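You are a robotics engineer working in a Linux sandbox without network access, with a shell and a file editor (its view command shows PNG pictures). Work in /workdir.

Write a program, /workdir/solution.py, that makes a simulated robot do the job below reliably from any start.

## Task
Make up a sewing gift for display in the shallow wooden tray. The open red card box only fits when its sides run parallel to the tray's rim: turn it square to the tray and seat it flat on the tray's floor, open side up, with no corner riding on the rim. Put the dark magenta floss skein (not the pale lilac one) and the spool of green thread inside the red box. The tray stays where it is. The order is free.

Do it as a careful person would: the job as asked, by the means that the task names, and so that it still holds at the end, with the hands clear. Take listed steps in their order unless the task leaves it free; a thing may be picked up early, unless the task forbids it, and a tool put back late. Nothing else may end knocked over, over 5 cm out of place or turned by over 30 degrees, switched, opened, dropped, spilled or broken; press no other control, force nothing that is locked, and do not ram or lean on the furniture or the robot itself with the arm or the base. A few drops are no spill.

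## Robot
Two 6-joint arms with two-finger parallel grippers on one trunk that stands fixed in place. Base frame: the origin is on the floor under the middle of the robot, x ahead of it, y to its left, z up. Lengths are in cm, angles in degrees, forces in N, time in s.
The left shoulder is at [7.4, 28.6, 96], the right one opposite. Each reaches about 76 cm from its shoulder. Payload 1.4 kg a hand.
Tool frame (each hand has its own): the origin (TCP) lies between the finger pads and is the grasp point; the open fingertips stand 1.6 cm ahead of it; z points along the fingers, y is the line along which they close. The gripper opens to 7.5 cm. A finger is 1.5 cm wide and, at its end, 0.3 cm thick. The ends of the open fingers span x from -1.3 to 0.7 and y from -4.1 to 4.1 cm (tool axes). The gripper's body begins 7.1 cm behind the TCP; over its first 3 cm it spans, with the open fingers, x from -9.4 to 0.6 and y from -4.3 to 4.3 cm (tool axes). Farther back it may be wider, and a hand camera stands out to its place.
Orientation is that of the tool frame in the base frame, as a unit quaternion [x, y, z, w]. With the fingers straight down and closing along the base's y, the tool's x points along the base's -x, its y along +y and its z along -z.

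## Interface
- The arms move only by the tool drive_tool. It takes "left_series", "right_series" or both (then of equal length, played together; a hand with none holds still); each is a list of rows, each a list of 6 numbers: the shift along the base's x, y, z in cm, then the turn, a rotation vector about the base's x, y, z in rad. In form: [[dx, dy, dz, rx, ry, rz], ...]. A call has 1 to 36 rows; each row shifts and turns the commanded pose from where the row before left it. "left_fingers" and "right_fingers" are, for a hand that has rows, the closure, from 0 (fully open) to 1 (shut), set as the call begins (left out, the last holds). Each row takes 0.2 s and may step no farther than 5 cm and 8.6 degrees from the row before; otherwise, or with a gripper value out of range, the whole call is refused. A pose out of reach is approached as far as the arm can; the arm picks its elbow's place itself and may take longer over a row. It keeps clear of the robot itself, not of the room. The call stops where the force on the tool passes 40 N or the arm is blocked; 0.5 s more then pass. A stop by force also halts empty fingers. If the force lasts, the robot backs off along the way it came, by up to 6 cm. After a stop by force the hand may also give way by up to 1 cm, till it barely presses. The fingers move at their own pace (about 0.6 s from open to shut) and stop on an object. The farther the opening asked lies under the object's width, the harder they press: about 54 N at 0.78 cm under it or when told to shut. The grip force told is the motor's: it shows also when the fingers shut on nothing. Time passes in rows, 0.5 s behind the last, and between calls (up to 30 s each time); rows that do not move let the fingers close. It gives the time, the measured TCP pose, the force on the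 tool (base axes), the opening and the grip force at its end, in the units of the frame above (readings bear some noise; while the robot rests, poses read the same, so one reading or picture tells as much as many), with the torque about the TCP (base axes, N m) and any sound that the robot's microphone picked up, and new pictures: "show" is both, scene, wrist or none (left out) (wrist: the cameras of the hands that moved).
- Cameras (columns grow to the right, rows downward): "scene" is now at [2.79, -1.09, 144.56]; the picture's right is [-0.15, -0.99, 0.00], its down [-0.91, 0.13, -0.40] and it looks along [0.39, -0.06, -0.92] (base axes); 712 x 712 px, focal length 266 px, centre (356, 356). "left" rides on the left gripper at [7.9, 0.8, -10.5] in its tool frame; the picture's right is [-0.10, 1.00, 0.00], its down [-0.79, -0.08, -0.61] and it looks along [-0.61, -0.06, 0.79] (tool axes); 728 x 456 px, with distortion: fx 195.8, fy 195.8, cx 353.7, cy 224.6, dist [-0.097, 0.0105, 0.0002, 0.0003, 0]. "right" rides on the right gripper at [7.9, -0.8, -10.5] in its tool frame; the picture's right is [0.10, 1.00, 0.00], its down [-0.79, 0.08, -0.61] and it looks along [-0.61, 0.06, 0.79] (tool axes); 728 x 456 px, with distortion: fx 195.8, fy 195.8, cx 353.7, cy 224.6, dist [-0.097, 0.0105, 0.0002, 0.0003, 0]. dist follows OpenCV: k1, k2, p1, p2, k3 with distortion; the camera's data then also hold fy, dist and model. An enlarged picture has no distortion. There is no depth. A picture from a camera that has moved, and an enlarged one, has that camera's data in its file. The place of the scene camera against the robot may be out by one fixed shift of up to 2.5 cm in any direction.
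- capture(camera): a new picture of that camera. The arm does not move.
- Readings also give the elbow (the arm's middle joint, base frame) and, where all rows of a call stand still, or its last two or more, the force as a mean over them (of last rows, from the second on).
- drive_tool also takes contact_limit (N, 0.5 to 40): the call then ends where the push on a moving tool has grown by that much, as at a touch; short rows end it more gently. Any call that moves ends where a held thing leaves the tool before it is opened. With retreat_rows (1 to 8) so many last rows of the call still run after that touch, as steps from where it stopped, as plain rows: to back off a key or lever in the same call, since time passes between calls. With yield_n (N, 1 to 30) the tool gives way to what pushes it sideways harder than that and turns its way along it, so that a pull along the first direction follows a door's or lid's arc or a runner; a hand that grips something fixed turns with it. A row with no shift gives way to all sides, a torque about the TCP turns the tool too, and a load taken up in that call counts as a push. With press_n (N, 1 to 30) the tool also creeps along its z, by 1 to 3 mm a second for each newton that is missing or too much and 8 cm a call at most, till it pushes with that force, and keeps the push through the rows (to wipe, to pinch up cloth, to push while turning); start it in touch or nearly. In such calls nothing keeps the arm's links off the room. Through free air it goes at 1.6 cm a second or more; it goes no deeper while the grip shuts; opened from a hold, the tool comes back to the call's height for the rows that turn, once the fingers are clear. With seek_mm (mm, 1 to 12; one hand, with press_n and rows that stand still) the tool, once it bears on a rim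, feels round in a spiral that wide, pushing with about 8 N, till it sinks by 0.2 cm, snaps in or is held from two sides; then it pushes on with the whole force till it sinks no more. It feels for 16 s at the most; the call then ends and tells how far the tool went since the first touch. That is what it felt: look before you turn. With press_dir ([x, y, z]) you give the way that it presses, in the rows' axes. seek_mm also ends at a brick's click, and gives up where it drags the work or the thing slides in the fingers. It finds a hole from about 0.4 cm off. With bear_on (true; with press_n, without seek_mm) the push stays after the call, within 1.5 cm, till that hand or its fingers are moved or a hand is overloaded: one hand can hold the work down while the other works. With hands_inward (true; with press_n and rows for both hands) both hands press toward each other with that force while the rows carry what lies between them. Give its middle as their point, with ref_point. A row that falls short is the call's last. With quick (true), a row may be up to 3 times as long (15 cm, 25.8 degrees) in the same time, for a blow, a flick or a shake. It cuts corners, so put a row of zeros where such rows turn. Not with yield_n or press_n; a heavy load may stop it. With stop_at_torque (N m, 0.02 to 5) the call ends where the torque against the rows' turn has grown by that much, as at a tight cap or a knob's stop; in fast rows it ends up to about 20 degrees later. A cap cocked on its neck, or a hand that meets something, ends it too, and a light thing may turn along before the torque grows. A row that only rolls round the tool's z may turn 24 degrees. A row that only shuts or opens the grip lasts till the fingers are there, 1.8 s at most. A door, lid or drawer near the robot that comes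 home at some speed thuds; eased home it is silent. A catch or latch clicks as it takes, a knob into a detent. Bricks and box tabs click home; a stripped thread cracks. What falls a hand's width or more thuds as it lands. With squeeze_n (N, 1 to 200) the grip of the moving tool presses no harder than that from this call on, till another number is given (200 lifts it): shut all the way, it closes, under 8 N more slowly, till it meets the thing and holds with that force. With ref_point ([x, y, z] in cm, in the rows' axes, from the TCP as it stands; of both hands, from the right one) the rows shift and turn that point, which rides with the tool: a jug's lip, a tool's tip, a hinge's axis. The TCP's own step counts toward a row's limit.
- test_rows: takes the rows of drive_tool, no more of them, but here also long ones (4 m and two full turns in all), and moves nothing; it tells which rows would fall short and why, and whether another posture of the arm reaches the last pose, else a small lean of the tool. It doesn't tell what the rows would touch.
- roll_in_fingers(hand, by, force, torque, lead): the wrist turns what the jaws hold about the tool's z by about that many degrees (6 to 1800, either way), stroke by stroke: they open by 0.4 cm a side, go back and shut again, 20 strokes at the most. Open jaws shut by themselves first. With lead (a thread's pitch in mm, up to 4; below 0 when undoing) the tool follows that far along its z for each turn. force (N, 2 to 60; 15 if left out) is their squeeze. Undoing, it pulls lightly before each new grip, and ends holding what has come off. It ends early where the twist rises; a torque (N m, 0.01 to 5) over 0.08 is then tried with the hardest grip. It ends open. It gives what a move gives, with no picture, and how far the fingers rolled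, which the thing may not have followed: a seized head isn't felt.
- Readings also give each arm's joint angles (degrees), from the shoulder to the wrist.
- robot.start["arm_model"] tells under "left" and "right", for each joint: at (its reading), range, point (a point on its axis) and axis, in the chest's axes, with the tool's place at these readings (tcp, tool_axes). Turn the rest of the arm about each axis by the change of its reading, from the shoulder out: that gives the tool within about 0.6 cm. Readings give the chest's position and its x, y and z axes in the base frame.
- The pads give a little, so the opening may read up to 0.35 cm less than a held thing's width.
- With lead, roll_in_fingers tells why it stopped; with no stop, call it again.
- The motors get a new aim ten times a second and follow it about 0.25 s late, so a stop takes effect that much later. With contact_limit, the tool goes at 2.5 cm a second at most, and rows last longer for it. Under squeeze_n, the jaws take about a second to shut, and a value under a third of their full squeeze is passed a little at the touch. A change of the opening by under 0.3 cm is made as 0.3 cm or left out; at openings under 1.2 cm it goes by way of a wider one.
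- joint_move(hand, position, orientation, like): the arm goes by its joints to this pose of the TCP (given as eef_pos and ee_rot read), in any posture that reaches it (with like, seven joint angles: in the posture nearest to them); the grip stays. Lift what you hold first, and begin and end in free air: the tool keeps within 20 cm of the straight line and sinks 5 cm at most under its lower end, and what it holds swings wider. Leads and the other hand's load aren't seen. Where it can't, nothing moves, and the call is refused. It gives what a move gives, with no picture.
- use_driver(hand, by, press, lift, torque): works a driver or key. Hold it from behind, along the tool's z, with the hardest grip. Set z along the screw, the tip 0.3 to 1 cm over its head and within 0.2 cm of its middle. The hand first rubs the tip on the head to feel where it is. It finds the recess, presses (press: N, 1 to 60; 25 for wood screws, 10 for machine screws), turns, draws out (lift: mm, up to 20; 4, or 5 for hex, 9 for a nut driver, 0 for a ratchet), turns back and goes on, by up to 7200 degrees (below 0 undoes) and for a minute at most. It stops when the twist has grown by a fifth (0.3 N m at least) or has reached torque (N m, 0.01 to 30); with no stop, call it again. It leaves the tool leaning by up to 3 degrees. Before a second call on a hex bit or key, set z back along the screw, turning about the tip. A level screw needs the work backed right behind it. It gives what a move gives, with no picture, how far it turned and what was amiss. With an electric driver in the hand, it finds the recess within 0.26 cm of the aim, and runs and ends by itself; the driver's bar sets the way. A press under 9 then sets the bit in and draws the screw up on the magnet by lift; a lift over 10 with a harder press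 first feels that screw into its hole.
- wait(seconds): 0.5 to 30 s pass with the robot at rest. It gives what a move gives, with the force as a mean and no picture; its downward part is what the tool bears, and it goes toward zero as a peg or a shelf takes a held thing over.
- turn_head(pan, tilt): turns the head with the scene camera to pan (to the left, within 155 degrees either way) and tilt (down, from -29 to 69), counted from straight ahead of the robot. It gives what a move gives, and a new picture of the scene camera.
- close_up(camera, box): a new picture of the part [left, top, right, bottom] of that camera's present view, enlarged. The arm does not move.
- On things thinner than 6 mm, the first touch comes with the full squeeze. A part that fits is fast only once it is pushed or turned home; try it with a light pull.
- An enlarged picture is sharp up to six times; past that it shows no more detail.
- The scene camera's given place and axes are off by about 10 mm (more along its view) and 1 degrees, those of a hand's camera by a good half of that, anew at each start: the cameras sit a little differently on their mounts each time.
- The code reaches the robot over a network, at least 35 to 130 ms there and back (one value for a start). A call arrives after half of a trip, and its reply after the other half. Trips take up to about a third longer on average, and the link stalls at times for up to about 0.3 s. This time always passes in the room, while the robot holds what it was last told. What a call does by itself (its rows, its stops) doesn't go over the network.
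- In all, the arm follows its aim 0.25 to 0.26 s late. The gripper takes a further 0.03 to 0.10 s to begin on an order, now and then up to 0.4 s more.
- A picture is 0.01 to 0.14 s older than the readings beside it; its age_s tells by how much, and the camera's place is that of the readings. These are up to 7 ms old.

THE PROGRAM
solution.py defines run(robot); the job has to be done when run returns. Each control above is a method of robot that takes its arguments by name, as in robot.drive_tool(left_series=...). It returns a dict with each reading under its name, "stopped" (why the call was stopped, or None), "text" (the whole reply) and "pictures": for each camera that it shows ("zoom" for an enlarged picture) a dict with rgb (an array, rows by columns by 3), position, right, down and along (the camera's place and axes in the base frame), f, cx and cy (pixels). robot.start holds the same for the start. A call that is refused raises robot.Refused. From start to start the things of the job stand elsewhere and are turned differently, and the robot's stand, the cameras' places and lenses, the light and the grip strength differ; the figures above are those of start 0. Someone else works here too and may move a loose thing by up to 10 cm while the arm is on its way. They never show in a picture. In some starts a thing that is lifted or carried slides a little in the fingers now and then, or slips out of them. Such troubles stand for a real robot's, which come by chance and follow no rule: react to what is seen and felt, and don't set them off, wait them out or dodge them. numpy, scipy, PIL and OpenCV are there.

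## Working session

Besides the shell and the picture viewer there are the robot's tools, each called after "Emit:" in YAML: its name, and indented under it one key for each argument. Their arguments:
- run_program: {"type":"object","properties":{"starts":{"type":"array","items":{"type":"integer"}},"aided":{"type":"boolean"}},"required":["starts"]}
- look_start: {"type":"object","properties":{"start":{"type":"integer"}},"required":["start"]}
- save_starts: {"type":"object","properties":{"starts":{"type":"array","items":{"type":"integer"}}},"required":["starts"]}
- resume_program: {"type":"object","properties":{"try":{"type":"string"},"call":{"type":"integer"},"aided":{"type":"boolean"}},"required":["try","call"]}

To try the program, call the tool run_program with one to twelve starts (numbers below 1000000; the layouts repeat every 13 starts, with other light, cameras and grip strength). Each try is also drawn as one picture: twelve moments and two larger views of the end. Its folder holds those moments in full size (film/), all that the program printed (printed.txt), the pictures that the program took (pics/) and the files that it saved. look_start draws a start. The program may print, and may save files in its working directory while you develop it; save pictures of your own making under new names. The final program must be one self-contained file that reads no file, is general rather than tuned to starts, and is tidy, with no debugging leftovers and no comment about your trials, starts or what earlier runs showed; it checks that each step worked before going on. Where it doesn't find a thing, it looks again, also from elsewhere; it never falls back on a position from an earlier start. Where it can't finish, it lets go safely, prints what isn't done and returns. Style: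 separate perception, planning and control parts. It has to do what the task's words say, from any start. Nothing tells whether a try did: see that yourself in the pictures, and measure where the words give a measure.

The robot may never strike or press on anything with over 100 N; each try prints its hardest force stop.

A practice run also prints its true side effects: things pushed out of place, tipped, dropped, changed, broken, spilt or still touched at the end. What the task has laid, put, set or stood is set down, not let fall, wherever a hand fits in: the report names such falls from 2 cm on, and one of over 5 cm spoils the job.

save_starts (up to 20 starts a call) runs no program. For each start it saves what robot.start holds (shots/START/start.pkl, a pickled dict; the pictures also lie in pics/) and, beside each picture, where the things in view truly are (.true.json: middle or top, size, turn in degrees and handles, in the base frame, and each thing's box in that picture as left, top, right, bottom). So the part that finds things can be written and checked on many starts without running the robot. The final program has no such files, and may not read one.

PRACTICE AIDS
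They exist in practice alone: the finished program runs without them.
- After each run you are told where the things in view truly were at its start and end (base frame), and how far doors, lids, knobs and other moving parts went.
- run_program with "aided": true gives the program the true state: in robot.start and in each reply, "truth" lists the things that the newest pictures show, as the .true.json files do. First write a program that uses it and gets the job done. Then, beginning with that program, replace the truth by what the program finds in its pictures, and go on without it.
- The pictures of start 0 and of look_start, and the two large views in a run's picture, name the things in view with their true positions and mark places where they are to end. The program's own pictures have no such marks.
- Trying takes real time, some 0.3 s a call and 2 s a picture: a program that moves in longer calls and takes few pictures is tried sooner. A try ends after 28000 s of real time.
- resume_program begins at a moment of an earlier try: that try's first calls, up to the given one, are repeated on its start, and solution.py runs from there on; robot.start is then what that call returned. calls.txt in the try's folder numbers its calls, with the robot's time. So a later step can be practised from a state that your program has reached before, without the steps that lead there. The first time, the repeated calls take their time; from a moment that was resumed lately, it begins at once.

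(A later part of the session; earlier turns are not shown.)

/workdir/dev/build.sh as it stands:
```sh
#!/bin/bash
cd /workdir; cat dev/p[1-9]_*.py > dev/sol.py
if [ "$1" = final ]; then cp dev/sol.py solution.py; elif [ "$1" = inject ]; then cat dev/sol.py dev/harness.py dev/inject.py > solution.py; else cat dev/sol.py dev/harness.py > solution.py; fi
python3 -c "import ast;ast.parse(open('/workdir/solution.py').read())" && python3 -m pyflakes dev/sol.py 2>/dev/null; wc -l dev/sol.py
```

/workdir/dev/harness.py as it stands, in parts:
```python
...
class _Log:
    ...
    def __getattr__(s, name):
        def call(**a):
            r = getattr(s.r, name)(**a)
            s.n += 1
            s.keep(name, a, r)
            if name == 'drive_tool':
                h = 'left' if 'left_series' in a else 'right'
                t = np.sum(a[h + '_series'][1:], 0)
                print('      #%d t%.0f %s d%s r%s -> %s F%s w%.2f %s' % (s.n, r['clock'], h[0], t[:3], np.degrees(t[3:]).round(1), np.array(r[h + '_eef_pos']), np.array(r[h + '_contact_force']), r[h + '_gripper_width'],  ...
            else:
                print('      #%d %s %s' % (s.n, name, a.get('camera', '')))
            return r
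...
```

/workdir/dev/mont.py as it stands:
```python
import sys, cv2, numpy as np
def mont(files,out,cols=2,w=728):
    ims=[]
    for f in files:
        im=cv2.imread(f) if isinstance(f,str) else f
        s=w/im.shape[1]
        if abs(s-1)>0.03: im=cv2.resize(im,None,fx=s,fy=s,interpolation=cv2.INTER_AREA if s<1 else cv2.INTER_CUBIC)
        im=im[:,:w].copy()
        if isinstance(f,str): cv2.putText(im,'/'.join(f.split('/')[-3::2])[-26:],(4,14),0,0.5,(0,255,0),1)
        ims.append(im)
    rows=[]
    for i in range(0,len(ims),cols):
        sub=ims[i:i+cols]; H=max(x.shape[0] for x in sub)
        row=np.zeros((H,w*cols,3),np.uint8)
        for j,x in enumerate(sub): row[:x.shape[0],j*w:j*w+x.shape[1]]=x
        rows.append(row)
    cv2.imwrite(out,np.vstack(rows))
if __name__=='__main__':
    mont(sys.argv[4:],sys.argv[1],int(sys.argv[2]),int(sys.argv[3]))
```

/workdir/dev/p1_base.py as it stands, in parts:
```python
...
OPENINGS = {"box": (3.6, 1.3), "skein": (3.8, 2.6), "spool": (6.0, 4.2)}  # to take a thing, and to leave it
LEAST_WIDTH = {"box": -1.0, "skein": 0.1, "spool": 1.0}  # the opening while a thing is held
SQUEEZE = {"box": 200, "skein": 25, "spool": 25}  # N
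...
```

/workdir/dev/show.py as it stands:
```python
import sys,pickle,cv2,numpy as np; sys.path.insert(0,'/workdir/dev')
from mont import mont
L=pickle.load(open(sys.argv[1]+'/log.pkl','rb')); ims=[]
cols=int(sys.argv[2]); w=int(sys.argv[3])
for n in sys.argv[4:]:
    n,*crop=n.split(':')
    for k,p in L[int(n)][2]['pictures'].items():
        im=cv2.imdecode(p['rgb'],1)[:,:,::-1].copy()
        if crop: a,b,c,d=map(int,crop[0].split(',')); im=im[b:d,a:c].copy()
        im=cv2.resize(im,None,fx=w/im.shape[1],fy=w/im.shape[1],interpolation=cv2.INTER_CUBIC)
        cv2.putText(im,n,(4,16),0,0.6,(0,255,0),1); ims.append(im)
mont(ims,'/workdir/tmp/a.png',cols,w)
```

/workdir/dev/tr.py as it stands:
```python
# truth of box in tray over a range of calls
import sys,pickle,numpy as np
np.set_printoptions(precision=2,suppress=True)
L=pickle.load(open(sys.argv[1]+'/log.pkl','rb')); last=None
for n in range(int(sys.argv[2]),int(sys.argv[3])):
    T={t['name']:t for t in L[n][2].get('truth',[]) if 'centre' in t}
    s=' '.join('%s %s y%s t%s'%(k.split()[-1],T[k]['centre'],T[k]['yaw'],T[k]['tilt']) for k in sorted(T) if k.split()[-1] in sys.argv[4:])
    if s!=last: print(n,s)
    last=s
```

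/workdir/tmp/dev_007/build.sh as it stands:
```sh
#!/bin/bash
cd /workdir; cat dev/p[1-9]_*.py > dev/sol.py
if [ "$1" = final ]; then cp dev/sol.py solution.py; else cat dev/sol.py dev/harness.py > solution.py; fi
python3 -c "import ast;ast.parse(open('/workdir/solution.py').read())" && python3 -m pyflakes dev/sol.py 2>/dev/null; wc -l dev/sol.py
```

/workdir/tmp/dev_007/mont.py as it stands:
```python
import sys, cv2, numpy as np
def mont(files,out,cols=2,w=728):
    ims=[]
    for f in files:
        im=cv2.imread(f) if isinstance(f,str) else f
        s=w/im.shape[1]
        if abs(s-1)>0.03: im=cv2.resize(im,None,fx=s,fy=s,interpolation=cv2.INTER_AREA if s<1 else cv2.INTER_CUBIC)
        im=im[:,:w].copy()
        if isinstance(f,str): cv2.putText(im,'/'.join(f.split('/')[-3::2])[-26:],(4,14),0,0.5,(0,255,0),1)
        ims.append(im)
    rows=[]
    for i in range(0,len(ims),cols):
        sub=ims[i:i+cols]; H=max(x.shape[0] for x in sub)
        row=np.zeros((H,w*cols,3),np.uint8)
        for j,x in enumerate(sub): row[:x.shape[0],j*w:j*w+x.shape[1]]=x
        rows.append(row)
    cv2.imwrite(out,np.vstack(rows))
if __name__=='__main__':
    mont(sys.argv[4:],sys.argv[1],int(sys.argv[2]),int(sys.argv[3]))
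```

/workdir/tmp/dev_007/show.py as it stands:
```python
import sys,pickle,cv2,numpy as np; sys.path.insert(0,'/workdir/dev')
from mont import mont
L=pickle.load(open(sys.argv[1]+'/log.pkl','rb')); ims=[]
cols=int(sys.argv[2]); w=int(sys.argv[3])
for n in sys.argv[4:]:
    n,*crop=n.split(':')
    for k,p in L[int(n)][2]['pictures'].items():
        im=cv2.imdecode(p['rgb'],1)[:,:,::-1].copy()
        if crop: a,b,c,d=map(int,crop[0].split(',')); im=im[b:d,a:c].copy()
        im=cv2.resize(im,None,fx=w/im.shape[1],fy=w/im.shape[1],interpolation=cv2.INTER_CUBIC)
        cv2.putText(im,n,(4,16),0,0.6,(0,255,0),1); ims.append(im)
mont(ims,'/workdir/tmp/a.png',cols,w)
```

```bash
cd /workdir; sed -i "s/t = np.sum(a\[h + '_series'\]\[1:\], 0)/t = np.sum(a[h + '_series'][1:] or [STILL], 0)/" dev/harness.py; python3 dev/t28.py 016; for s in 82 83; do grep -v "^      #.* capture\|close_up" runs/016_start$s/trace.txt | tac | awk '{print} /^plan skein/{exit}' | tac | cut -c1-190 | head -22; done; python3 dev/tr.py runs/016_start82 40 67 skein | grep -o "^[0-9]*\|skein \[[45][^s]*" | paste -s | fold -w 200
```

```text
-4.0 roll -20 w 0.14 lifted 0.12 tilt before 1 after 42 016_start83 
-2.0 roll  20 w 0.19 lifted 0.19 tilt before 1 after 9 016_start78 
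-2.0 roll  30 w 0.22 lifted 0.19 tilt before 1 after 4 016_start84 
-1.0 roll -30 w 0.25 lifted 0.22 tilt before 1 after 2 016_start79 
0.0 roll -20 w 0.29 lifted 0.25 tilt before 1 after 12 016_start82 
plan skein left 7.4 [   0.67   -0.43    1.18 -155.05   -7.33   41.55]
      #43 t78 l d[  9.77  37.49 -13.41] r[-17.2   8.7  73.4] -> [49.25 24.61 87.19] F[-0.6 -1.   2.7] w3.82 
      #45 t81 l d[-0.29  0.31 -5.09] r[-0.3  1.   0.3] -> [49.05 24.92 82.14] F[-0.7 -0.2  1.5] w3.82 
      #47 t83 l d[-0.08 -0.01 -2.04] r[ 0.1  0.  -0.1] -> [48.97 24.82 80.03] F[-0.7  0.8  2.1] w3.82 
      #49 t85 l d[-0.25 -0.1  -1.23] r[-0.2 -0.   0.1] -> [48.78 24.8  78.81] F[0.  0.4 1.5] w3.82 
      #50 t87 l d[-0.06 -0.08 -0.5 ] r[-0.1 -0.2  0.1] -> [48.75 24.73 78.52] F[-1.1  0.9  4.5] w3.82 
      #51 t88 l d[-0.03 -0.01 -0.5 ] r[-0.1 -0.  -0.2] -> [48.75 24.82 78.47] F[-1.5  0.2  7.4] w3.78 
   relax [-0.22  1.03  0.54 -1.63 -0.11 -0.01] touch_down
      #52 t90 l d[0.09 0.15 0.5 ] r[0.1 0.  0.2] -> [48.76 24.9  78.54] F[-1.5 -1.   4.3] w3.82 
      #53 t92 l d[0. 0. 0.] r[0. 0. 0.] -> [48.75 24.89 78.5 ] F[-1.  -0.2  1.3] w1.30 
      #54 t93 l d[ 0.   0.  -0.5] r[-0. -0. -0.] -> [48.8  24.88 78.08] F[-0.7  0.3  2.2] w1.30 
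      #55 t95 l d[-0.05  0.01 -0.5 ] r[0.1 0.  0.1] -> [48.77 24.83 78.02] F[-3.3  0.5  9.3] w1.30 
   relax [ 0.03  0.86  0.06 -0.64  0.15 -0.03] touch_down
      #56 t96 l d[ 0.05 -0.05  0.39] r[-0.1 -0.2 -0.1] -> [48.77 24.8  78.07] F[-2.3  0.4  4.4] w1.30 
      #57 t99 l d[0. 0. 0.] r[0. 0. 0.] -> [48.93 24.72 78.14] F[-3.2 -0.1  3.2] w0.29 
      #58 t103 l d[0.   0.   5.84] r[-0. -0. -0.] -> [48.91 24.79 83.73] F[ 0.6 -0.7 -2.5] w0.25 
   held skein [  0.22   0.02   1.32 155.02  13.77 -43.13] at [  51.49   24.9    83.24    0.17   -0.31 -159.96]
      #60 t106 l d[ -2.29 -47.24   0.06] r[-20.5  -3.7 -20.7] -> [48.06 12.57 83.61] F[-0.5 -0.8  0.3] w0.00 stopped in row 12 (left hand): the held thing left the tool; the commanded pose i
   still holds False
      #61 t108 l d[0. 0. 0.] r[0. 0. 0.] -> [48.06 12.58 83.6 ] F[-0.3 -0.2  0. ] w2.59 
      #62 t111 l d[0.   0.   5.32] r[0. 0. 0.] -> [48.12 12.62 88.68] F[ 0.3  0.3 -2.6] w2.59 
      #63 t115 l d[-18.12  30.38   9.32] r[ 23.3  -7.1 -58. ] -> [30.1  42.84 98.78] F[-1.5 -2.8 -1.5] w7.49 
plan skein left 23.2 [ -4.77   0.41   1.12  -7.96 143.12 -25.24]
      #26 t47 l d[ 10.04  49.71 -15.18] r[-17.6  14.1  67.8] -> [47.56 35.96 86.74] F[-0.1 -0.8  0.9] w3.79 
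      #28 t50 l d[ 0.92  0.54 -4.54] r[-0.2  0.5 -1.6] -> [48.39 36.33 82.29] F[-2.1 -1.6  3.7] w3.79 
      #29 t51 l d[ 0.09  0.17 -0.09] r[ 0.3 -0.2 -0.6] -> [48.71 36.51 82.24] F[-4.  -2.4  1. ] w3.79 
      #30 t53 l d[-0.23 -0.01 -0.04] r[0.1 0.2 0.1] -> [48.63 36.69 82.31] F[ 3.1  0.4 -1.7] w3.79 
      #32 t55 l d[-0.16 -0.16 -2.11] r[-0.2  0.4  0.1] -> [48.28 36.42 80.29] F[0.7 0.8 1.5] w3.79 
      #33 t57 l d[ 0.19  0.11 -0.09] r[-0.2 -0.   0.3] -> [48.47 36.63 80.01] F[-3.5 -1.5  1.2] w3.79 
      #34 t58 l d[-0.   -0.1   0.19] r[ 0.1 -0.2 -0.2] -> [48.46 36.44 80.17] F[ 1.4  0.1 -1.7] w3.79 
      #36 t60 l d[-0.02 -0.17 -1.27] r[ 0.1 -0.1 -0.4] -> [48.43 36.4  79.08] F[0.5 1.4 2.8] w3.79 
      #37 t62 l d[ 0.01 -0.13 -0.5 ] r[ 0.   0.1 -0. ] -> [48.45 36.39 78.94] F[-2.   0.6  7.8] w3.79 
   relax [-0.36  0.92 -0.03 -0.57  0.15 -0.19] touch_down
      #38 t64 l d[0.01 0.19 0.4 ] r[ 0.1 -0.3  0.1] -> [48.44 36.44 79.02] F[-2.4 -0.1  2.4] w3.79 
      #39 t66 l d[0. 0. 0.] r[0. 0. 0.] -> [48.45 36.45 79.02] F[-1.8  0.1  1.1] w1.30 
      #40 t67 l d[ 0.   0.  -0.5] r[-0.  0. -0.] -> [48.41 36.42 78.56] F[-1.   0.7  2.9] w1.30 
      #41 t69 l d[ 0.04  0.03 -0.5 ] r[ 0.  -0.4  0.1] -> [48.47 36.5  78.5 ] F[0.6 0.5 5.1] w1.27 
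   relax [-0.08  0.81  0.34 -1.4   0.15 -0.08] touch_down
      #42 t70 l d[-0.02  0.01  0.36] r[-0.1  0.1 -0.1] -> [48.44 36.56 78.54] F[-0.9 -0.6  3.8] w1.30 
      #43 t73 l d[0. 0. 0.] r[0. 0. 0.] -> [48.58 36.41 78.75] F[-0.5  0.7  2.3] w0.14 
      #44 t76 l d[0.  0.  5.3] r[-0.  0. -0.] -> [48.57 36.5  83.83] F[ 0.4  0.8 -2.8] w0.12 
   held skein [  -3.09   -0.27    3.78    8.29 -142.71   25.43] at [55.66 38.29 84.13 -0.14 -0.24 12.4 ]
      #46 t84 l d[ -5.76 -58.32  -0.04] r[-18.3   1.7 -27.3] -> [ 43.04 -21.89  84.01] F[-0.8  2.7  2. ] w0.12 
      #47 t87 l d[-0.56 -5.7  -0.  ] r[-1.7  0.6 -2.7] -> [ 42.47 -28.88  84.36] F[ 3.2 -4.4 -0.2] w0.12 
40	skein [50.2, 24.8, 76.7] y-112.0 t1	43	skein [50.2, 24.8, 76.7] y-112.0 t1 	57	skein [50.3, 24.6, 76.8] y-116.0 t3 	58	skein [50.3, 24.5, 82.2] y-117.0 t12 	60	
skein [49.5, 17.0, 76.7] y-120.0 t1	61	skein [49.5, 16.9, 76.7] y-120.0 t1
```

```bash
cd /workdir; sed -i 's/"skein": 0.1, "spool": 1.0}/"skein": 0.08, "spool": 1.0}/' dev/p1_base.py; dev/build.sh inject
```

```text
1626 dev/sol.py
```

Emit:
run_program:
  starts: [81,86,87,89,90,91,92,93]
  aided: true

```text
start 81: the program ran to its end; ended at 315 s after 179 calls; force stops 0; side effects: none; picture: runs/017_start81/film.png
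truly, at the start (base frame, cm): red gift box middle [48.7, -31.4, 77.7], turned 99.0 degrees; floss tray top [58.5, -1.0, 76.3], turned -90.0 degrees; magenta floss skein middle [57.9, 26.4, 76.7], turned -160.0 degrees; red gift box top [48.7, -31.4, 76.1], turned 99.0 degrees; thread spool middle [50.7, -16.5, 78.1], turned 141.0 degrees; floss tray middle [58.5, -1.0, 77.1], turned -90.0 degrees; order card middle [44.5, -82.5, 76.0], turned -93.0 degrees
truly, at the end (base frame, cm): red gift box middle [58.4, -0.5, 78.1], turned 89.0 degrees; floss tray top [58.5, -1.0, 76.3], turned -90.0 degrees; magenta floss skein middle [58.9, -0.9, 77.2], turned -87.0 degrees; red gift box top [58.4, -0.5, 76.5], turned 89.0 degrees; thread spool middle [54.5, -0.7, 78.7], turned 140.0 degrees
truly, parts that move: cut bead organiser lid turns from 0 (shut) to 180 (open) degrees: 180 at the start, 180 to 180 on the way, 180 at the end; seed bead organiser lid turns from 0 (shut) to 180 (open) degrees: 180 at the start, 180 to 180 on the way, 180 at the end; light box power button slides from 0 (shut) to 2 (open) mm: -0 at the start, -0 to -0 on the way, -0 at the end; lint roller drum turns from 0 (shut) to 360 (open) degrees: -0 at the start, -0 to -0 on the way, -0 at the end; small hoop thumbscrew turns from 0 (shut) to 1440 (open) degrees: 0 at the start, 0 to 0 on the way, 0 at the end
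inject {'name': np.str_('skein'), 'part': 0.5629675414696367}
Trouble with the skein: the left hand was stopped: the held thing left the tool. Looking again.
Done: the box is seated in the tray, with the skein and the spool in it.

start 86: the program ran to its end; ended at 278 s after 157 calls; force stops 0; side effects: none; picture: runs/017_start86/film.png
truly, at the start (base frame, cm): red gift box middle [45.9, -26.8, 77.7], turned -34.0 degrees; floss tray top [53.5, -1.0, 76.3], turned -90.0 degrees; magenta floss skein middle [49.4, 31.6, 76.7], turned -32.0 degrees; red gift box top [45.9, -26.8, 76.1], turned -34.0 degrees; thread spool middle [42.0, 3.2, 78.1], turned -137.0 degrees; floss tray middle [53.5, -1.0, 77.1], turned -90.0 degrees
truly, at the end (base frame, cm): red gift box middle [53.9, -1.5, 78.1], turned -90.0 degrees; floss tray top [53.5, -1.0, 76.3], turned -90.0 degrees; magenta floss skein middle [53.4, -1.9, 77.2], turned -11.0 degrees; red gift box top [53.9, -1.5, 76.5], turned -90.0 degrees; thread spool middle [50.7, -5.9, 78.7], turned -138.0 degrees
truly, parts that move: seed bead organiser lid turns from 0 (shut) to 180 (open) degrees: 180 at the start, 180 to 180 on the way, 180 at the end; lint roller drum turns from 0 (shut) to 360 (open) degrees: -0 at the start, -0 to -0 on the way, -0 at the end; cut bead organiser lid turns from 0 (shut) to 180 (open) degrees: 180 at the start, 180 to 180 on the way, 180 at the end; spray bottle trigger turns from 0 (shut) to 20 (open) degrees: -0 at the start, -0 to -0 on the way, -0 at the end; light box power button slides from 0 (shut) to 2 (open) mm: -0 at the start, -0 to -0 on the way, -0 at the end
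inject {'name': np.str_('skein'), 'part': 0.7168357033534722}
Trouble with the skein: the left hand was stopped: the held thing left the tool. Looking again.
Done: the box is seated in the tray, with the skein and the spool in it.

start 87: the program ran to its end; ended at 366 s after 207 calls; force stops 0; side effects: none; picture: runs/017_start87/film.png
truly, at the start (base frame, cm): red gift box middle [53.5, -33.2, 77.7], turned -159.0 degrees; floss tray top [51.5, 3.3, 76.3], turned -150.0 degrees; magenta floss skein middle [65.7, 29.7, 76.7], turned 69.0 degrees; red gift box top [53.5, -33.2, 76.1], turned -159.0 degrees; thread spool middle [54.7, -14.0, 78.1], turned 36.0 degrees; floss tray middle [51.5, 3.3, 77.1], turned -150.0 degrees
truly, at the end (base frame, cm): red gift box middle [48.4, -1.8, 78.1], turned -151.0 degrees; floss tray top [49.5, -0.7, 76.3], turned -151.0 degrees; magenta floss skein middle [48.6, -1.9, 77.2], turned 36.0 degrees; red gift box top [48.4, -1.8, 76.5], turned -151.0 degrees; thread spool middle [46.4, -7.0, 78.7], turned 36.0 degrees
truly, parts that move: cut bead organiser lid turns from 0 (shut) to 180 (open) degrees: 180 at the start, 180 to 180 on the way, 180 at the end; seed bead organiser lid turns from 0 (shut) to 180 (open) degrees: 180 at the start, 180 to 180 on the way, 180 at the end; light box power button slides from 0 (shut) to 2 (open) mm: -0 at the start, -0 to -0 on the way, -0 at the end; small hoop thumbscrew turns from 0 (shut) to 1440 (open) degrees: 0 at the start, 0 to 0 on the way, 0 at the end; lint roller drum turns from 0 (shut) to 360 (open) degrees: -0 at the start, -0 to -0 on the way, -0 at the end
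inject {'name': np.str_('skein'), 'part': 0.6100396280886674}
Trouble with the skein: the left hand was stopped: the held thing left the tool. Looking again.
Trouble with the skein: the box does not show where it was. Looking again.
Done: the box is seated in the tray, with the skein and the spool in it.

start 89: the program ran to its end; ended at 308 s after 178 calls; force stops 0; side effects: none; picture: runs/017_start89/film.png
truly, at the start (base frame, cm): red gift box middle [51.4, -33.3, 77.7], turned -82.0 degrees; floss tray top [53.5, 4.0, 76.3], turned -90.0 degrees; magenta floss skein middle [46.1, 27.9, 76.7], turned -173.0 degrees; red gift box top [51.4, -33.3, 76.1], turned -82.0 degrees; thread spool middle [41.5, 9.2, 78.1], turned -92.0 degrees; floss tray middle [53.5, 4.0, 77.1], turned -90.0 degrees; order card middle [39.5, -77.5, 76.0], turned -93.0 degrees
truly, at the end (base frame, cm): red gift box middle [53.0, 3.6, 78.1], turned -90.0 degrees; floss tray top [53.4, 3.9, 76.3], turned -90.0 degrees; magenta floss skein middle [53.5, 3.7, 77.2], turned 175.0 degrees; red gift box top [53.0, 3.6, 76.5], turned -90.0 degrees; thread spool middle [48.7, 3.7, 78.7], turned -91.0 degrees; order card middle [39.5, -77.5, 76.0], turned -93.0 degrees
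truly, parts that move: seed bead organiser lid turns from 0 (shut) to 180 (open) degrees: 180 at the start, 180 to 180 on the way, 180 at the end; lint roller drum turns from 0 (shut) to 360 (open) degrees: -0 at the start, -0 to -0 on the way, -0 at the end; cut bead organiser lid turns from 0 (shut) to 180 (open) degrees: 180 at the start, 180 to 180 on the way, 180 at the end; spray bottle trigger turns from 0 (shut) to 20 (open) degrees: -0 at the start, -0 to -0 on the way, -0 at the end; light box power button slides from 0 (shut) to 2 (open) mm: -0 at the start, -0 to -0 on the way, -0 at the end; small hoop thumbscrew turns from 0 (shut) to 1440 (open) degrees: 0 at the start, 0 to 0 on the way, 0 at the end
inject {'name': np.str_('skein'), 'part': 0.4960752381448938}
Trouble with the box: the box does not show where it was. Looking again.
Trouble with the skein: the left hand was stopped: the held thing left the tool. Looking again.
Done: the box is seated in the tray, with the skein and the spool in it.

start 90: the program ran to its end; ended at 290 s after 168 calls; force stops 0; side effects: magenta floss skein was let fall 2 cm into its place; picture: runs/017_start90/film.png
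truly, at the start (base frame, cm): red gift box middle [52.4, -26.6, 77.7], turned -106.0 degrees; floss tray top [53.1, -0.9, 76.3], turned 86.0 degrees; magenta floss skein middle [50.2, 28.3, 76.7], turned 130.0 degrees; red gift box top [52.4, -26.6, 76.1], turned -106.0 degrees; thread spool middle [40.5, -16.1, 78.1], turned 149.0 degrees; floss tray middle [53.1, -0.9, 77.1], turned 86.0 degrees
truly, at the end (base frame, cm): red gift box middle [53.3, -0.5, 78.1], turned -95.0 degrees; floss tray top [53.1, -0.9, 76.3], turned 86.0 degrees; magenta floss skein middle [53.5, 6.9, 80.3], turned 128.0 degrees; red gift box top [53.3, -0.5, 76.5], turned -95.0 degrees; thread spool middle [50.2, -4.1, 78.7], turned 146.0 degrees; order card middle [39.5, -77.5, 76.0], turned -93.0 degrees
truly, parts that move: seed bead organiser lid turns from 0 (shut) to 180 (open) degrees: 180 at the start, 180 to 180 on the way, 180 at the end; lint roller drum turns from 0 (shut) to 360 (open) degrees: -0 at the start, -0 to -0 on the way, -0 at the end; cut bead organiser lid turns from 0 (shut) to 180 (open) degrees: 180 at the start, 180 to 180 on the way, 180 at the end; spray bottle trigger turns from 0 (shut) to 20 (open) degrees: -0 at the start, -0 to -0 on the way, -0 at the end; light box power button slides from 0 (shut) to 2 (open) mm: -0 at the start, -0 to -0 on the way, -0 at the end
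inject {'name': np.str_('skein'), 'part': 0.7056977820193909}
Trouble with the skein: the skein is no longer where it was. Looking again.
Trouble with the skein: the left hand was stopped: the held thing left the tool. Looking again.
Trouble with the skein: the skein is no longer where it was. Looking again.
Trouble with the skein: the skein is no longer where it was. Looking again.
Trouble with the skein: the skein is no longer where it was. Looking again.
Not done: the magenta skein is not in the box.

start 91: the program ran to its end; ended at 328 s after 199 calls; force stops 0; side effects: none; picture: runs/017_start91/film.png
truly, at the start (base frame, cm): red gift box middle [45.9, -28.7, 77.7], turned -78.0 degrees; floss tray top [53.5, -1.0, 76.3], turned -90.0 degrees; magenta floss skein middle [48.7, 22.9, 76.7], turned 6.0 degrees; red gift box top [45.9, -28.7, 76.1], turned -78.0 degrees; thread spool middle [42.7, -16.0, 78.1], turned 58.0 degrees; floss tray middle [53.5, -1.0, 77.1], turned -90.0 degrees
truly, at the end (base frame, cm): red gift box middle [53.3, -1.6, 78.1], turned -90.0 degrees; floss tray top [53.5, -1.0, 76.3], turned -90.0 degrees; magenta floss skein middle [53.9, -1.3, 77.2], turned -4.0 degrees; red gift box top [53.3, -1.6, 76.5], turned -90.0 degrees; thread spool middle [50.3, -5.1, 78.7], turned 57.0 degrees
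truly, parts that move: seed bead organiser lid turns from 0 (shut) to 180 (open) degrees: 180 at the start, 180 to 180 on the way, 180 at the end; lint roller drum turns from 0 (shut) to 360 (open) degrees: -0 at the start, -0 to -0 on the way, -0 at the end; cut bead organiser lid turns from 0 (shut) to 180 (open) degrees: 180 at the start, 180 to 180 on the way, 180 at the end; light box power button slides from 0 (shut) to 2 (open) mm: -0 at the start, -0 to -0 on the way, -0 at the end; small hoop thumbscrew turns from 0 (shut) to 1440 (open) degrees: 0 at the start, 0 to 0 on the way, 0 at the end
inject {'name': np.str_('box'), 'part': 0.8183693432108948}
Trouble with the box: the box does not show where it was. Looking again.
Trouble with the box: the right hand was stopped: the held thing left the tool. Looking again.
Done: the box is seated in the tray, with the skein and the spool in it.

start 92: the program ran to its end; ended at 292 s after 167 calls; force stops 0; side effects: none; picture: runs/017_start92/film.png
truly, at the start (base frame, cm): red gift box middle [44.7, -31.4, 77.7], turned 37.0 degrees; floss tray top [44.7, 11.1, 76.3], turned -110.0 degrees; magenta floss skein middle [45.4, 36.4, 76.7], turned 28.0 degrees; red gift box top [44.7, -31.4, 76.1], turned 37.0 degrees; thread spool middle [47.8, -17.9, 78.1], turned 27.0 degrees; floss tray middle [44.7, 11.1, 77.1], turned -110.0 degrees; order card middle [39.5, -77.5, 76.0], turned -93.0 degrees; brown gift box lid middle [52.5, -78.0, 79.0], turned -90.0 degrees
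truly, at the end (base frame, cm): red gift box middle [44.9, 11.2, 78.1], turned 70.0 degrees; floss tray top [44.7, 11.1, 76.3], turned -110.0 degrees; magenta floss skein middle [44.7, 11.2, 76.7], turned -10.0 degrees; red gift box top [44.9, 11.2, 76.5], turned 70.0 degrees; thread spool middle [45.3, 6.5, 78.7], turned 18.0 degrees; floss tray middle [44.7, 11.1, 77.1], turned -110.0 degrees; order card middle [39.5, -77.5, 76.0], turned -93.0 degrees
truly, parts that move: seed bead organiser lid turns from 0 (shut) to 180 (open) degrees: 180 at the start, 180 to 180 on the way, 180 at the end; lint roller drum turns from 0 (shut) to 360 (open) degrees: -0 at the start, -0 to -0 on the way, -0 at the end; cut bead organiser lid turns from 0 (shut) to 180 (open) degrees: 180 at the start, 180 to 180 on the way, 180 at the end; spray bottle trigger turns from 0 (shut) to 20 (open) degrees: -0 at the start, -0 to -0 on the way, -0 at the end; small hoop thumbscrew turns from 0 (shut) to 1440 (open) degrees: 0 at the start, 0 to 0 on the way, 0 at the end; light box power button slides from 0 (shut) to 2 (open) mm: -0 at the start, -0 to -0 on the way, -0 at the end
inject {'name': np.str_('skein'), 'part': 0.6867225068631718}
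Trouble with the skein: the left hand was stopped: the held thing left the tool. Looking again.
Done: the box is seated in the tray, with the skein and the spool in it.

start 93: the program ran to its end; ended at 431 s after 242 calls; force stops 0; side effects: none; picture: runs/017_start93/film.png
truly, at the start (base frame, cm): red gift box middle [42.1, -22.3, 77.7], turned 30.0 degrees; floss tray top [53.5, 4.0, 76.3], turned -90.0 degrees; magenta floss skein middle [44.7, 36.0, 76.7], turned 45.0 degrees; red gift box top [42.1, -22.3, 76.1], turned 30.0 degrees; thread spool middle [40.2, 5.3, 78.1], turned 19.0 degrees; floss tray middle [53.5, 4.0, 77.1], turned -90.0 degrees; order card middle [39.5, -77.5, 76.0], turned -93.0 degrees
truly, at the end (base frame, cm): red gift box middle [53.8, 4.3, 78.1], turned 89.0 degrees; magenta floss skein middle [54.7, 4.6, 77.2], turned -6.0 degrees; thread spool middle [49.6, 4.4, 78.7], turned 20.0 degrees; order card middle [39.5, -77.5, 76.0], turned -93.0 degrees
truly, parts that move: seed bead organiser lid turns from 0 (shut) to 180 (open) degrees: 180 at the start, 180 to 180 on the way, 180 at the end; lint roller drum turns from 0 (shut) to 360 (open) degrees: -0 at the start, -0 to -0 on the way, -0 at the end; cut bead organiser lid turns from 0 (shut) to 180 (open) degrees: 180 at the start, 180 to 180 on the way, 180 at the end; spray bottle trigger turns from 0 (shut) to 20 (open) degrees: -0 at the start, -0 to -0 on the way, -0 at the end; light box power button slides from 0 (shut) to 2 (open) mm: -0 at the start, -0 to -0 on the way, -0 at the end; small hoop thumbscrew turns from 0 (shut) to 1440 (open) degrees: 0 at the start, 0 to 0 on the way, 0 at the end
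inject {'name': np.str_('skein'), 'part': 0.7869063082584357}
Trouble with the skein: the skein does not show where it was. Looking again.
Trouble with the skein: the left hand was stopped: the held thing left the tool. Looking again.
Trouble with the skein: the box does not show where it was. Looking again.
Trouble with the skein: the box does not show where it was. Looking again.
Done: the box is seated in the tray, with the skein and the spool in it.
```

```bash
cd /workdir; python3 dev/tr.py runs/017_start87 90 200 tray | cut -c1-100 | head -12;  grep -v "^      #.* capture\|close_up" runs/017_start87/trace.txt | awk '/Trouble with the skein/{f=1} f' | head -28 | cut -c1-200; echo; grep -v "^      #.* capture\|close_up" runs/017_start90/trace.txt | awk '/left the tool/{f=1} f' | head -14 | cut -c1-200; echo;  grep -v "^      #.* capture\|close_up" runs/017_start93/trace.txt | awk '/left the tool/{f=1} f' | head -26 | cut -c1-200
```

```text
90 tray [51.5, 3.3, 77.1] y-150.0 t0
102 
106 tray [51.5, 3.3, 77.1] y-150.0 t0
121 tray [51.8, 3.0, 77.1] y-149.0 t0
122 tray [51.6, 3.0, 77.1] y-148.0 t0
125 tray [49.5, -0.2, 77.1] y-152.0 t0
135 
139 tray [49.5, -0.2, 77.1] y-152.0 t0
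170 
174 tray [49.5, -0.2, 77.1] y-152.0 t0
196 tray [49.5, -0.7, 77.1] y-151.0 t0
198 
Trouble with the skein: the left hand was stopped: the held thing left the tool. Looking again.
scene 76.49 tray[49.95  3.44 76.49  0.    0.   29.98] box[50.22  3.27 77.03 -0.02  0.   29.63] skein[55.4  13.86 78.69 -0.05  1.41  4.32] spool[ 53.18 -13.84  76.47  -0.32  -0.2    0.  ] ['skein', 'sp
plan skein left 7.8 [ -0.44   0.23   0.33  -2.46 159.45 -13.95]
      #106 t184 l d[ 15.56 -36.24   0.49] r[7.6 5.2 5.2] -> [45.69  7.01 99.53] F[-4.6  2.5 -2.7] w7.49 
errors left [-1.48  0.46 -0.18] [ 0.67  1.66 -4.41] cam [-0.3  -0.52 -0.76]
plan skein left 7.8 [ -0.44   0.23   0.33  -2.46 159.45 -13.95]
      #109 t189 l d[ 10.74   6.6  -12.32] r[-8.4  9.  35.7] -> [56.12 13.51 87.37] F[-6.8  2.1 -0.5] w3.78 
      #111 t192 l d[-0.05  0.03 -4.15] r[ 0.  -0.2 -0. ] -> [56.32 13.47 83.37] F[0.1 0.1 1.7] w3.78 
      #112 t194 l d[-0.25  0.07 -0.15] r[-0.3 -0.  -0.1] -> [56.07 13.5  82.92] F[ 8.8 -3.3 -0.2] w3.78 
      #113 t195 l d[0.   0.04 0.3 ] r[ 0.  -0.2 -0. ] -> [56.03 13.71 83.13] F[ 5.2 -1.1 -0.4] w3.78 
      #115 t197 l d[ 0.08 -0.17 -1.91] r[-0.1 -0.1 -0.3] -> [56.19 13.34 81.53] F[-1.   0.   2.1] w3.78 
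      #116 t199 l d[-0.08  0.2  -0.31] r[0.2 0.4 0.2] -> [56.06 13.67 81.08] F[-0.6 -0.3  1.6] w3.78 
      #118 t201 l d[-0.04 -0.14 -1.86] r[-0.1  0.1 -0.2] -> [56.18 13.34 79.49] F[-1.4 -0.4  0.8] w3.78 
      #119 t202 l d[-0.16  0.19 -0.27] r[-0.   0.3  0.3] -> [56.24 13.4  79.42] F[ 6.2 -2.1  3.5] w3.78 
      #120 t204 l d[-0.22  0.13 -0.2 ] r[ 0.8  0.6 -0.1] -> [56.15 13.43 79.37] F[-4.1  1.1  2.6] w3.78 
      #121 t207 l d[0. 0. 0.] r[0. 0. 0.] -> [56.68 13.24 79.92] F[-3.6  0.9  3.3] w0.18 
      #122 t210 l d[ 0.   -0.    3.87] r[0. 0. 0.] -> [55.67 13.71 82.34] F[-0.4  0.2 -2.3] w0.18 
      #123 t212 l d[ 1.01 -0.47  1.45] r[-1.2 -2.5 -0.2] -> [56.71 13.26 83.95] F[-2.   0.3 -2.7] w0.18 
   held skein [   0.45    0.1     0.34    1.24 -159.28   14.91] at [54.93 13.7  83.29 -0.19  0.24  5.04]
      #125 t215 l d[ -4.72 -10.51  -0.16] r[  0.2  -0.3 -15.2] -> [52.22  2.93 83.9 ] F[-4.9  2.9 -0.4] w0.18 
   still holds True
      #127 t217 l d[0.   0.   1.77] r[ 0. -0.  0.] -> [52.23  2.72 85.41] F[ 0.1  0.3 -2.5] w0.18 
      #128 t219 l d[ 3.92 10.71  0.26] r[ 0.2  1.7 15.3] -> [56.12 13.61 86.1 ] F[-5.3  1.1 -1.9] w0.18 
      #129 t223 l d[ 0.03 -0.18 -6.03] r[-0.4  0.1  0. ] -> [56.03 13.22 80.24] F[-0.3  1.1  1.8] w0.18 
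      #130 t225 l d[ 0.12  0.21 -0.5 ] r[0.3 0.1 0.4] -> [56.2  13.51 79.81] F[-4.6  0.1  2.6] w0.18 
      #131 t227 l d[-0.05 -0.08 -0.5 ] r[-0.1 -0.  -0.6] -> [56.16 13.31 79.76] F[1.8 0.  5.4] w0.18 
   relax [ 0.25  0.62  0.46 -1.03 -0.08  0.7 ] touch_down
      #132 t228 l d[-0.05 -0.19  0.52] r[-0.1  0.   0.3] -> [56.12 13.22 79.82] F[ 0.3 -0.3  2.3] w0.18 

Trouble with the skein: the left hand was stopped: the held thing left the tool. Looking again.
scene 75.75 tray[54.42 -0.26 75.75  0.    0.   86.65] box[54.49  0.11 76.32  0.17 -0.04 86.06] skein[ 55.23   8.36  79.57 -12.23  15.4   76.2 ] spool[ 41.96 -15.62  75.72  -0.21  -0.43   0.  ] ['skein
plan skein left 5.8 [  4.44   0.23   0.33 167.55  -2.58 -29.54]
      #112 t189 l d[ 14.96 -37.91   0.59] r[1.5 6.  6.8] -> [44.83  5.25 99.65] F[-4.3  3.9 -2.2] w7.49 
errors left [ 1.25  0.24 -0.63] [-2.35 -0.61 -0.17] cam [ 1.26 -0.31 -1.99]
plan skein left 5.8 [  4.44   0.23   0.33 167.55  -2.58 -29.54]
      #115 t195 l d[  9.9    7.12 -12.52] r[ -5.5 -13.6 -67.8] -> [54.82 12.23 87.3 ] F[-6.7 -0.2  0.2] w3.76 
      #117 t199 l d[-24.82  30.77  10.7 ] r[ 1.4 10.  60.7] -> [29.99 43.11 98.07] F[ 0.3 -2.3 -2.5] w7.49 
Trouble with the skein: the skein is no longer where it was. Looking again.
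scene 75.75 tray[54.41 -0.26 75.75  0.    0.   86.65] box[54.49  0.11 76.33  0.17 -0.03 86.06] skein[ 55.23   8.36  79.57 -12.23  15.4   76.21] spool[ 41.96 -15.62  75.72  -0.21  -0.42   0.  ] ['skein
plan skein left 5.8 [  4.44   0.23   0.33 167.55  -2.58 -29.54]
      #121 t206 l d[ 16.84 -39.29   0.95] r[4.7 9.5 6.9] -> [47.03  4.05 99.15] F[-6.6  5.6 -3.4] w7.49 
errors left [ 1.23  0.32 -0.74] [-2.3  -0.75 -0.23] cam [ 1.26 -0.31 -1.99]
plan skein left 5.8 [  4.44   0.23   0.33 167.55  -2.58 -29.54]

Trouble with the skein: the left hand was stopped: the held thing left the tool. Looking again.
scene 77.70 tray[52.9   5.17 77.7   0.    0.   90.08] box[52.66  5.49 78.17  0.21  0.1  90.06] skein[ 52.43   8.93  80.12   6.46  15.88 -43.94] spool[39.82  6.36 77.68 -0.07 -0.21  0.  ] ['skein', 'sp
plan skein left 2.0 [ -1.67   0.     0.25   0.   150.     0.  ]
      #117 t201 l d[ 16.32 -35.65   0.76] r[ 2.8  7.6 14.8] -> [46.38  7.51 99.43] F[-5.3  3.7 -2.7] w7.50 
errors left [-0.03  1.6   0.83] [-0.24  2.27  2.78] cam [-1.07  0.14  0.07]
plan skein left 1.9 [ -1.67   0.     0.25   0.   150.     0.  ]
      #120 t205 l d[  4.99   0.89 -11.42] r[  7.7   9.5 -15.8] -> [51.41  8.27 88.36] F[-9.2  3.6 -1.7] w3.78 
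      #122 t209 l d[-0.47  0.46 -4.19] r[-0.2  0.5 -2.1] -> [50.91  8.85 84.3 ] F[ 5.2 -3.   0.4] w3.78 
      #124 t211 l d[ 0.05 -0.1  -2.13] r[-0.4 -0.3 -0.5] -> [51.03  8.75 82.21] F[-2.1  0.8  1.2] w3.78 
      #126 t213 l d[-0.17  0.   -2.02] r[-0.3  0.1 -0.1] -> [50.99  8.76 80.24] F[ 0.5 -0.9  1.8] w3.78 
      #127 t217 l d[0. 0. 0.] r[0. 0. 0.] -> [50.86  8.81 79.95] F[-5.9  1.5  1.5] w0.28 
      #128 t221 l d[0.   0.   5.62] r[-0.  0. -0.] -> [50.87  8.76 85.35] F[ 0.6 -0.4 -2.4] w0.25 
   held skein [  -1.32   -0.01    1.15    0.37 -149.63    0.16] at [ 51.88   9.21  85.36   5.84  16.69 -46.85]
      #130 t224 l d[ 0.73 -3.54 -0.22] r[-12.  -12.1  -2.9] -> [51.78  5.19 85.43] F[ 1.8 -1.2  0.2] w0.25 
   held skein [  -1.38   -0.07    1.18    0.61 -149.63    0.09] at [ 52.94   5.41  85.93  -0.09   0.19 -49.59]
      #132 t227 l d[-0.27  0.09 -3.41] r[ 0.1 -0.  -0.5] -> [51.52  5.05 82.34] F[0.5 0.8 1.5] w0.25 
      #133 t228 l d[-0.01  0.23 -0.32] r[ 0.3  0.3 -0.2] -> [51.66  5.28 82.15] F[-0.1 -0.5  2.7] w0.25 
   still holds True
      #135 t231 l d[0.   0.   4.39] r[-0.  0. -0.] -> [51.53  5.35 85.83] F[ 0.1 -0.5 -2.1] w0.25 
      #136 t233 l d[-0.54  3.41  0.71] r[11.8 11.6  3.6] -> [51.13  8.61 86.85] F[-0.7  0.6 -0.3] w0.25 
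      #137 t237 l d[-0.14  0.15 -5.91] r[-0.2  0.3  0. ] -> [50.87  8.96 80.93] F[-1.2  0.7  1.5] w0.25 
      #138 t239 l d[ 0.12 -0.2  -0.5 ] r[-0.2 -0.2 -0.1] -> [50.87  8.67 80.33] F[-3.8  2.8  0.7] w0.25 
      #139 t240 l d[ 0.12  0.09 -0.5 ] r[ 0.1 -0.2  0.3] -> [51.2   8.86 79.97] F[-4.7  1.6  0.4] w0.25 
      #140 t242 l d[-0.21 -0.1  -0.5 ] r[-0.2 -0.  -0.3] -> [51.25  8.56 80.05] F[ 8.3 -3.2  1.2] w0.25 
      #141 t244 l d[-0.26  0.2  -0.5 ] r[0.3 0.5 0.1] -> [51.3   8.71 79.89] F[-2.2  1.4  4.7] w0.25 
   relax [-0.21  0.65  0.92 -0.42 -0.06  0.17] touch_down
```

```bash
cd /workdir; python3 dev/show.py runs/017_start87 3 500 108 114 117 124 126 > /dev/null; cp tmp/a.png tmp/b.png; python3 dev/show.py runs/017_start90 3 500 110 114 116; cp tmp/a.png tmp/c.png; python3 dev/show.py runs/017_start93 3 500 131 134; python3 - <<'E'
import cv2,numpy as np
ims=[cv2.imread('/workdir/tmp/%s.png'%k) for k in 'bca']
w=max(i.shape[1] for i in ims)
cv2.imwrite('/workdir/tmp/a.png',np.vstack([np.pad(i,((0,0),(0,w-i.shape[1]),(0,0))) for i in ims]))
E
python3 dev/tr.py runs/017_start87 104 128 skein tray box | cut -c1-260
```

```text
104 skein [57.0, 13.7, 78.2] y-26.0 t126 box [51.9, 3.1, 78.1] y-151.0 t0
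106 tray [51.5, 3.3, 77.1] y-150.0 t0 skein [57.0, 13.7, 78.2] y-26.0 t126 box [51.9, 3.1, 78.1] y-151.0 t0
109 skein [94.0, 27.0, 76.3] y-90.0 t0 tray [51.5, 3.3, 77.1] y-150.0 t0 skein [57.0, 13.7, 78.2] y-26.0 t126 box [51.9, 3.1, 78.1] y-151.0 t0 box [80.1, -14.9, 77.3] y137.0 t0 skein [90.0, 27.0, 76.3] y-90.0 t0
111 skein [94.0, 27.0, 76.3] y-90.0 t0 tray [51.5, 3.3, 77.1] y-150.0 t0 skein [57.0, 13.7, 78.2] y-26.0 t126 box [51.9, 3.1, 78.1] y-151.0 t0 box [80.1, -14.9, 77.3] y137.0 t0 skein [98.0, 27.0, 76.3] y-90.0 t0 skein [90.0, 27.0, 76.3] y-90.0 t0
118 skein [94.0, 27.0, 76.3] y-90.0 t0 tray [51.5, 3.3, 77.1] y-150.0 t0 skein [56.9, 13.7, 78.2] y-26.0 t126 box [51.9, 3.0, 78.1] y-150.0 t0 box [80.1, -14.9, 77.3] y137.0 t0 skein [98.0, 27.0, 76.3] y-90.0 t0 skein [90.0, 27.0, 76.3] y-90.0 t0
119 skein [94.0, 27.0, 76.3] y-90.0 t0 tray [51.5, 3.3, 77.1] y-150.0 t0 skein [56.9, 13.8, 78.2] y-27.0 t128 box [51.8, 3.0, 78.1] y-150.0 t0 box [80.1, -14.9, 77.3] y137.0 t0 skein [98.0, 27.0, 76.3] y-90.0 t0 skein [90.0, 27.0, 76.3] y-90.0 t0
121 skein [94.0, 27.0, 76.3] y-90.0 t0 tray [51.8, 3.0, 77.1] y-149.0 t0 skein [57.1, 13.6, 78.4] y-3.0 t98 box [52.1, 2.8, 78.1] y-149.0 t0 box [80.1, -14.9, 77.3] y137.0 t0 skein [98.0, 27.0, 76.3] y-90.0 t0 skein [90.0, 27.0, 76.3] y-90.0 t0
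122 skein [94.0, 27.0, 76.3] y-90.0 t0 tray [51.6, 3.0, 77.1] y-148.0 t0 skein [55.9, 14.1, 80.6] y-1.0 t97 box [51.9, 2.8, 78.1] y-148.0 t0 box [80.1, -14.9, 77.3] y137.0 t0 skein [98.0, 27.0, 76.3] y-90.0 t0 skein [90.0, 27.0, 76.3] y-90.0 t0
123 skein [94.0, 27.0, 76.3] y-90.0 t0 tray [51.6, 3.0, 77.1] y-148.0 t0 skein [57.1, 13.7, 82.2] y-2.0 t98 box [51.9, 2.8, 78.1] y-148.0 t0 box [80.1, -14.9, 77.3] y137.0 t0 skein [98.0, 27.0, 76.3] y-90.0 t0 skein [90.0, 27.0, 76.3] y-90.0 t0
125 tray [49.5, -0.2, 77.1] y-152.0 t0 skein [92.8, -12.5, 77.3] y-91.0 t5 skein [52.7, 3.6, 82.2] y-16.0 t97 box [48.4, -1.2, 78.1] y-152.0 t0 box [80.1, -14.9, 77.3] y137.0 t0 skein [90.0, 27.0, 76.3] y-90.0 t0
126 tray [49.5, -0.2, 77.1] y-152.0 t0 skein [92.8, -12.5, 77.3] y-91.0 t5 skein [52.7, 3.6, 82.2] y-15.0 t97 box [48.4, -1.2, 78.1] y-152.0 t0 box [80.1, -14.9, 77.3] y137.0 t0 skein [90.0, 27.0, 76.3] y-90.0 t0
127 tray [49.5, -0.2, 77.1] y-152.0 t0 skein [92.8, -12.5, 77.3] y-91.0 t5 skein [52.7, 3.3, 83.6] y-16.0 t97 box [48.4, -1.2, 78.1] y-152.0 t0 box [80.1, -14.9, 77.3] y137.0 t0
```

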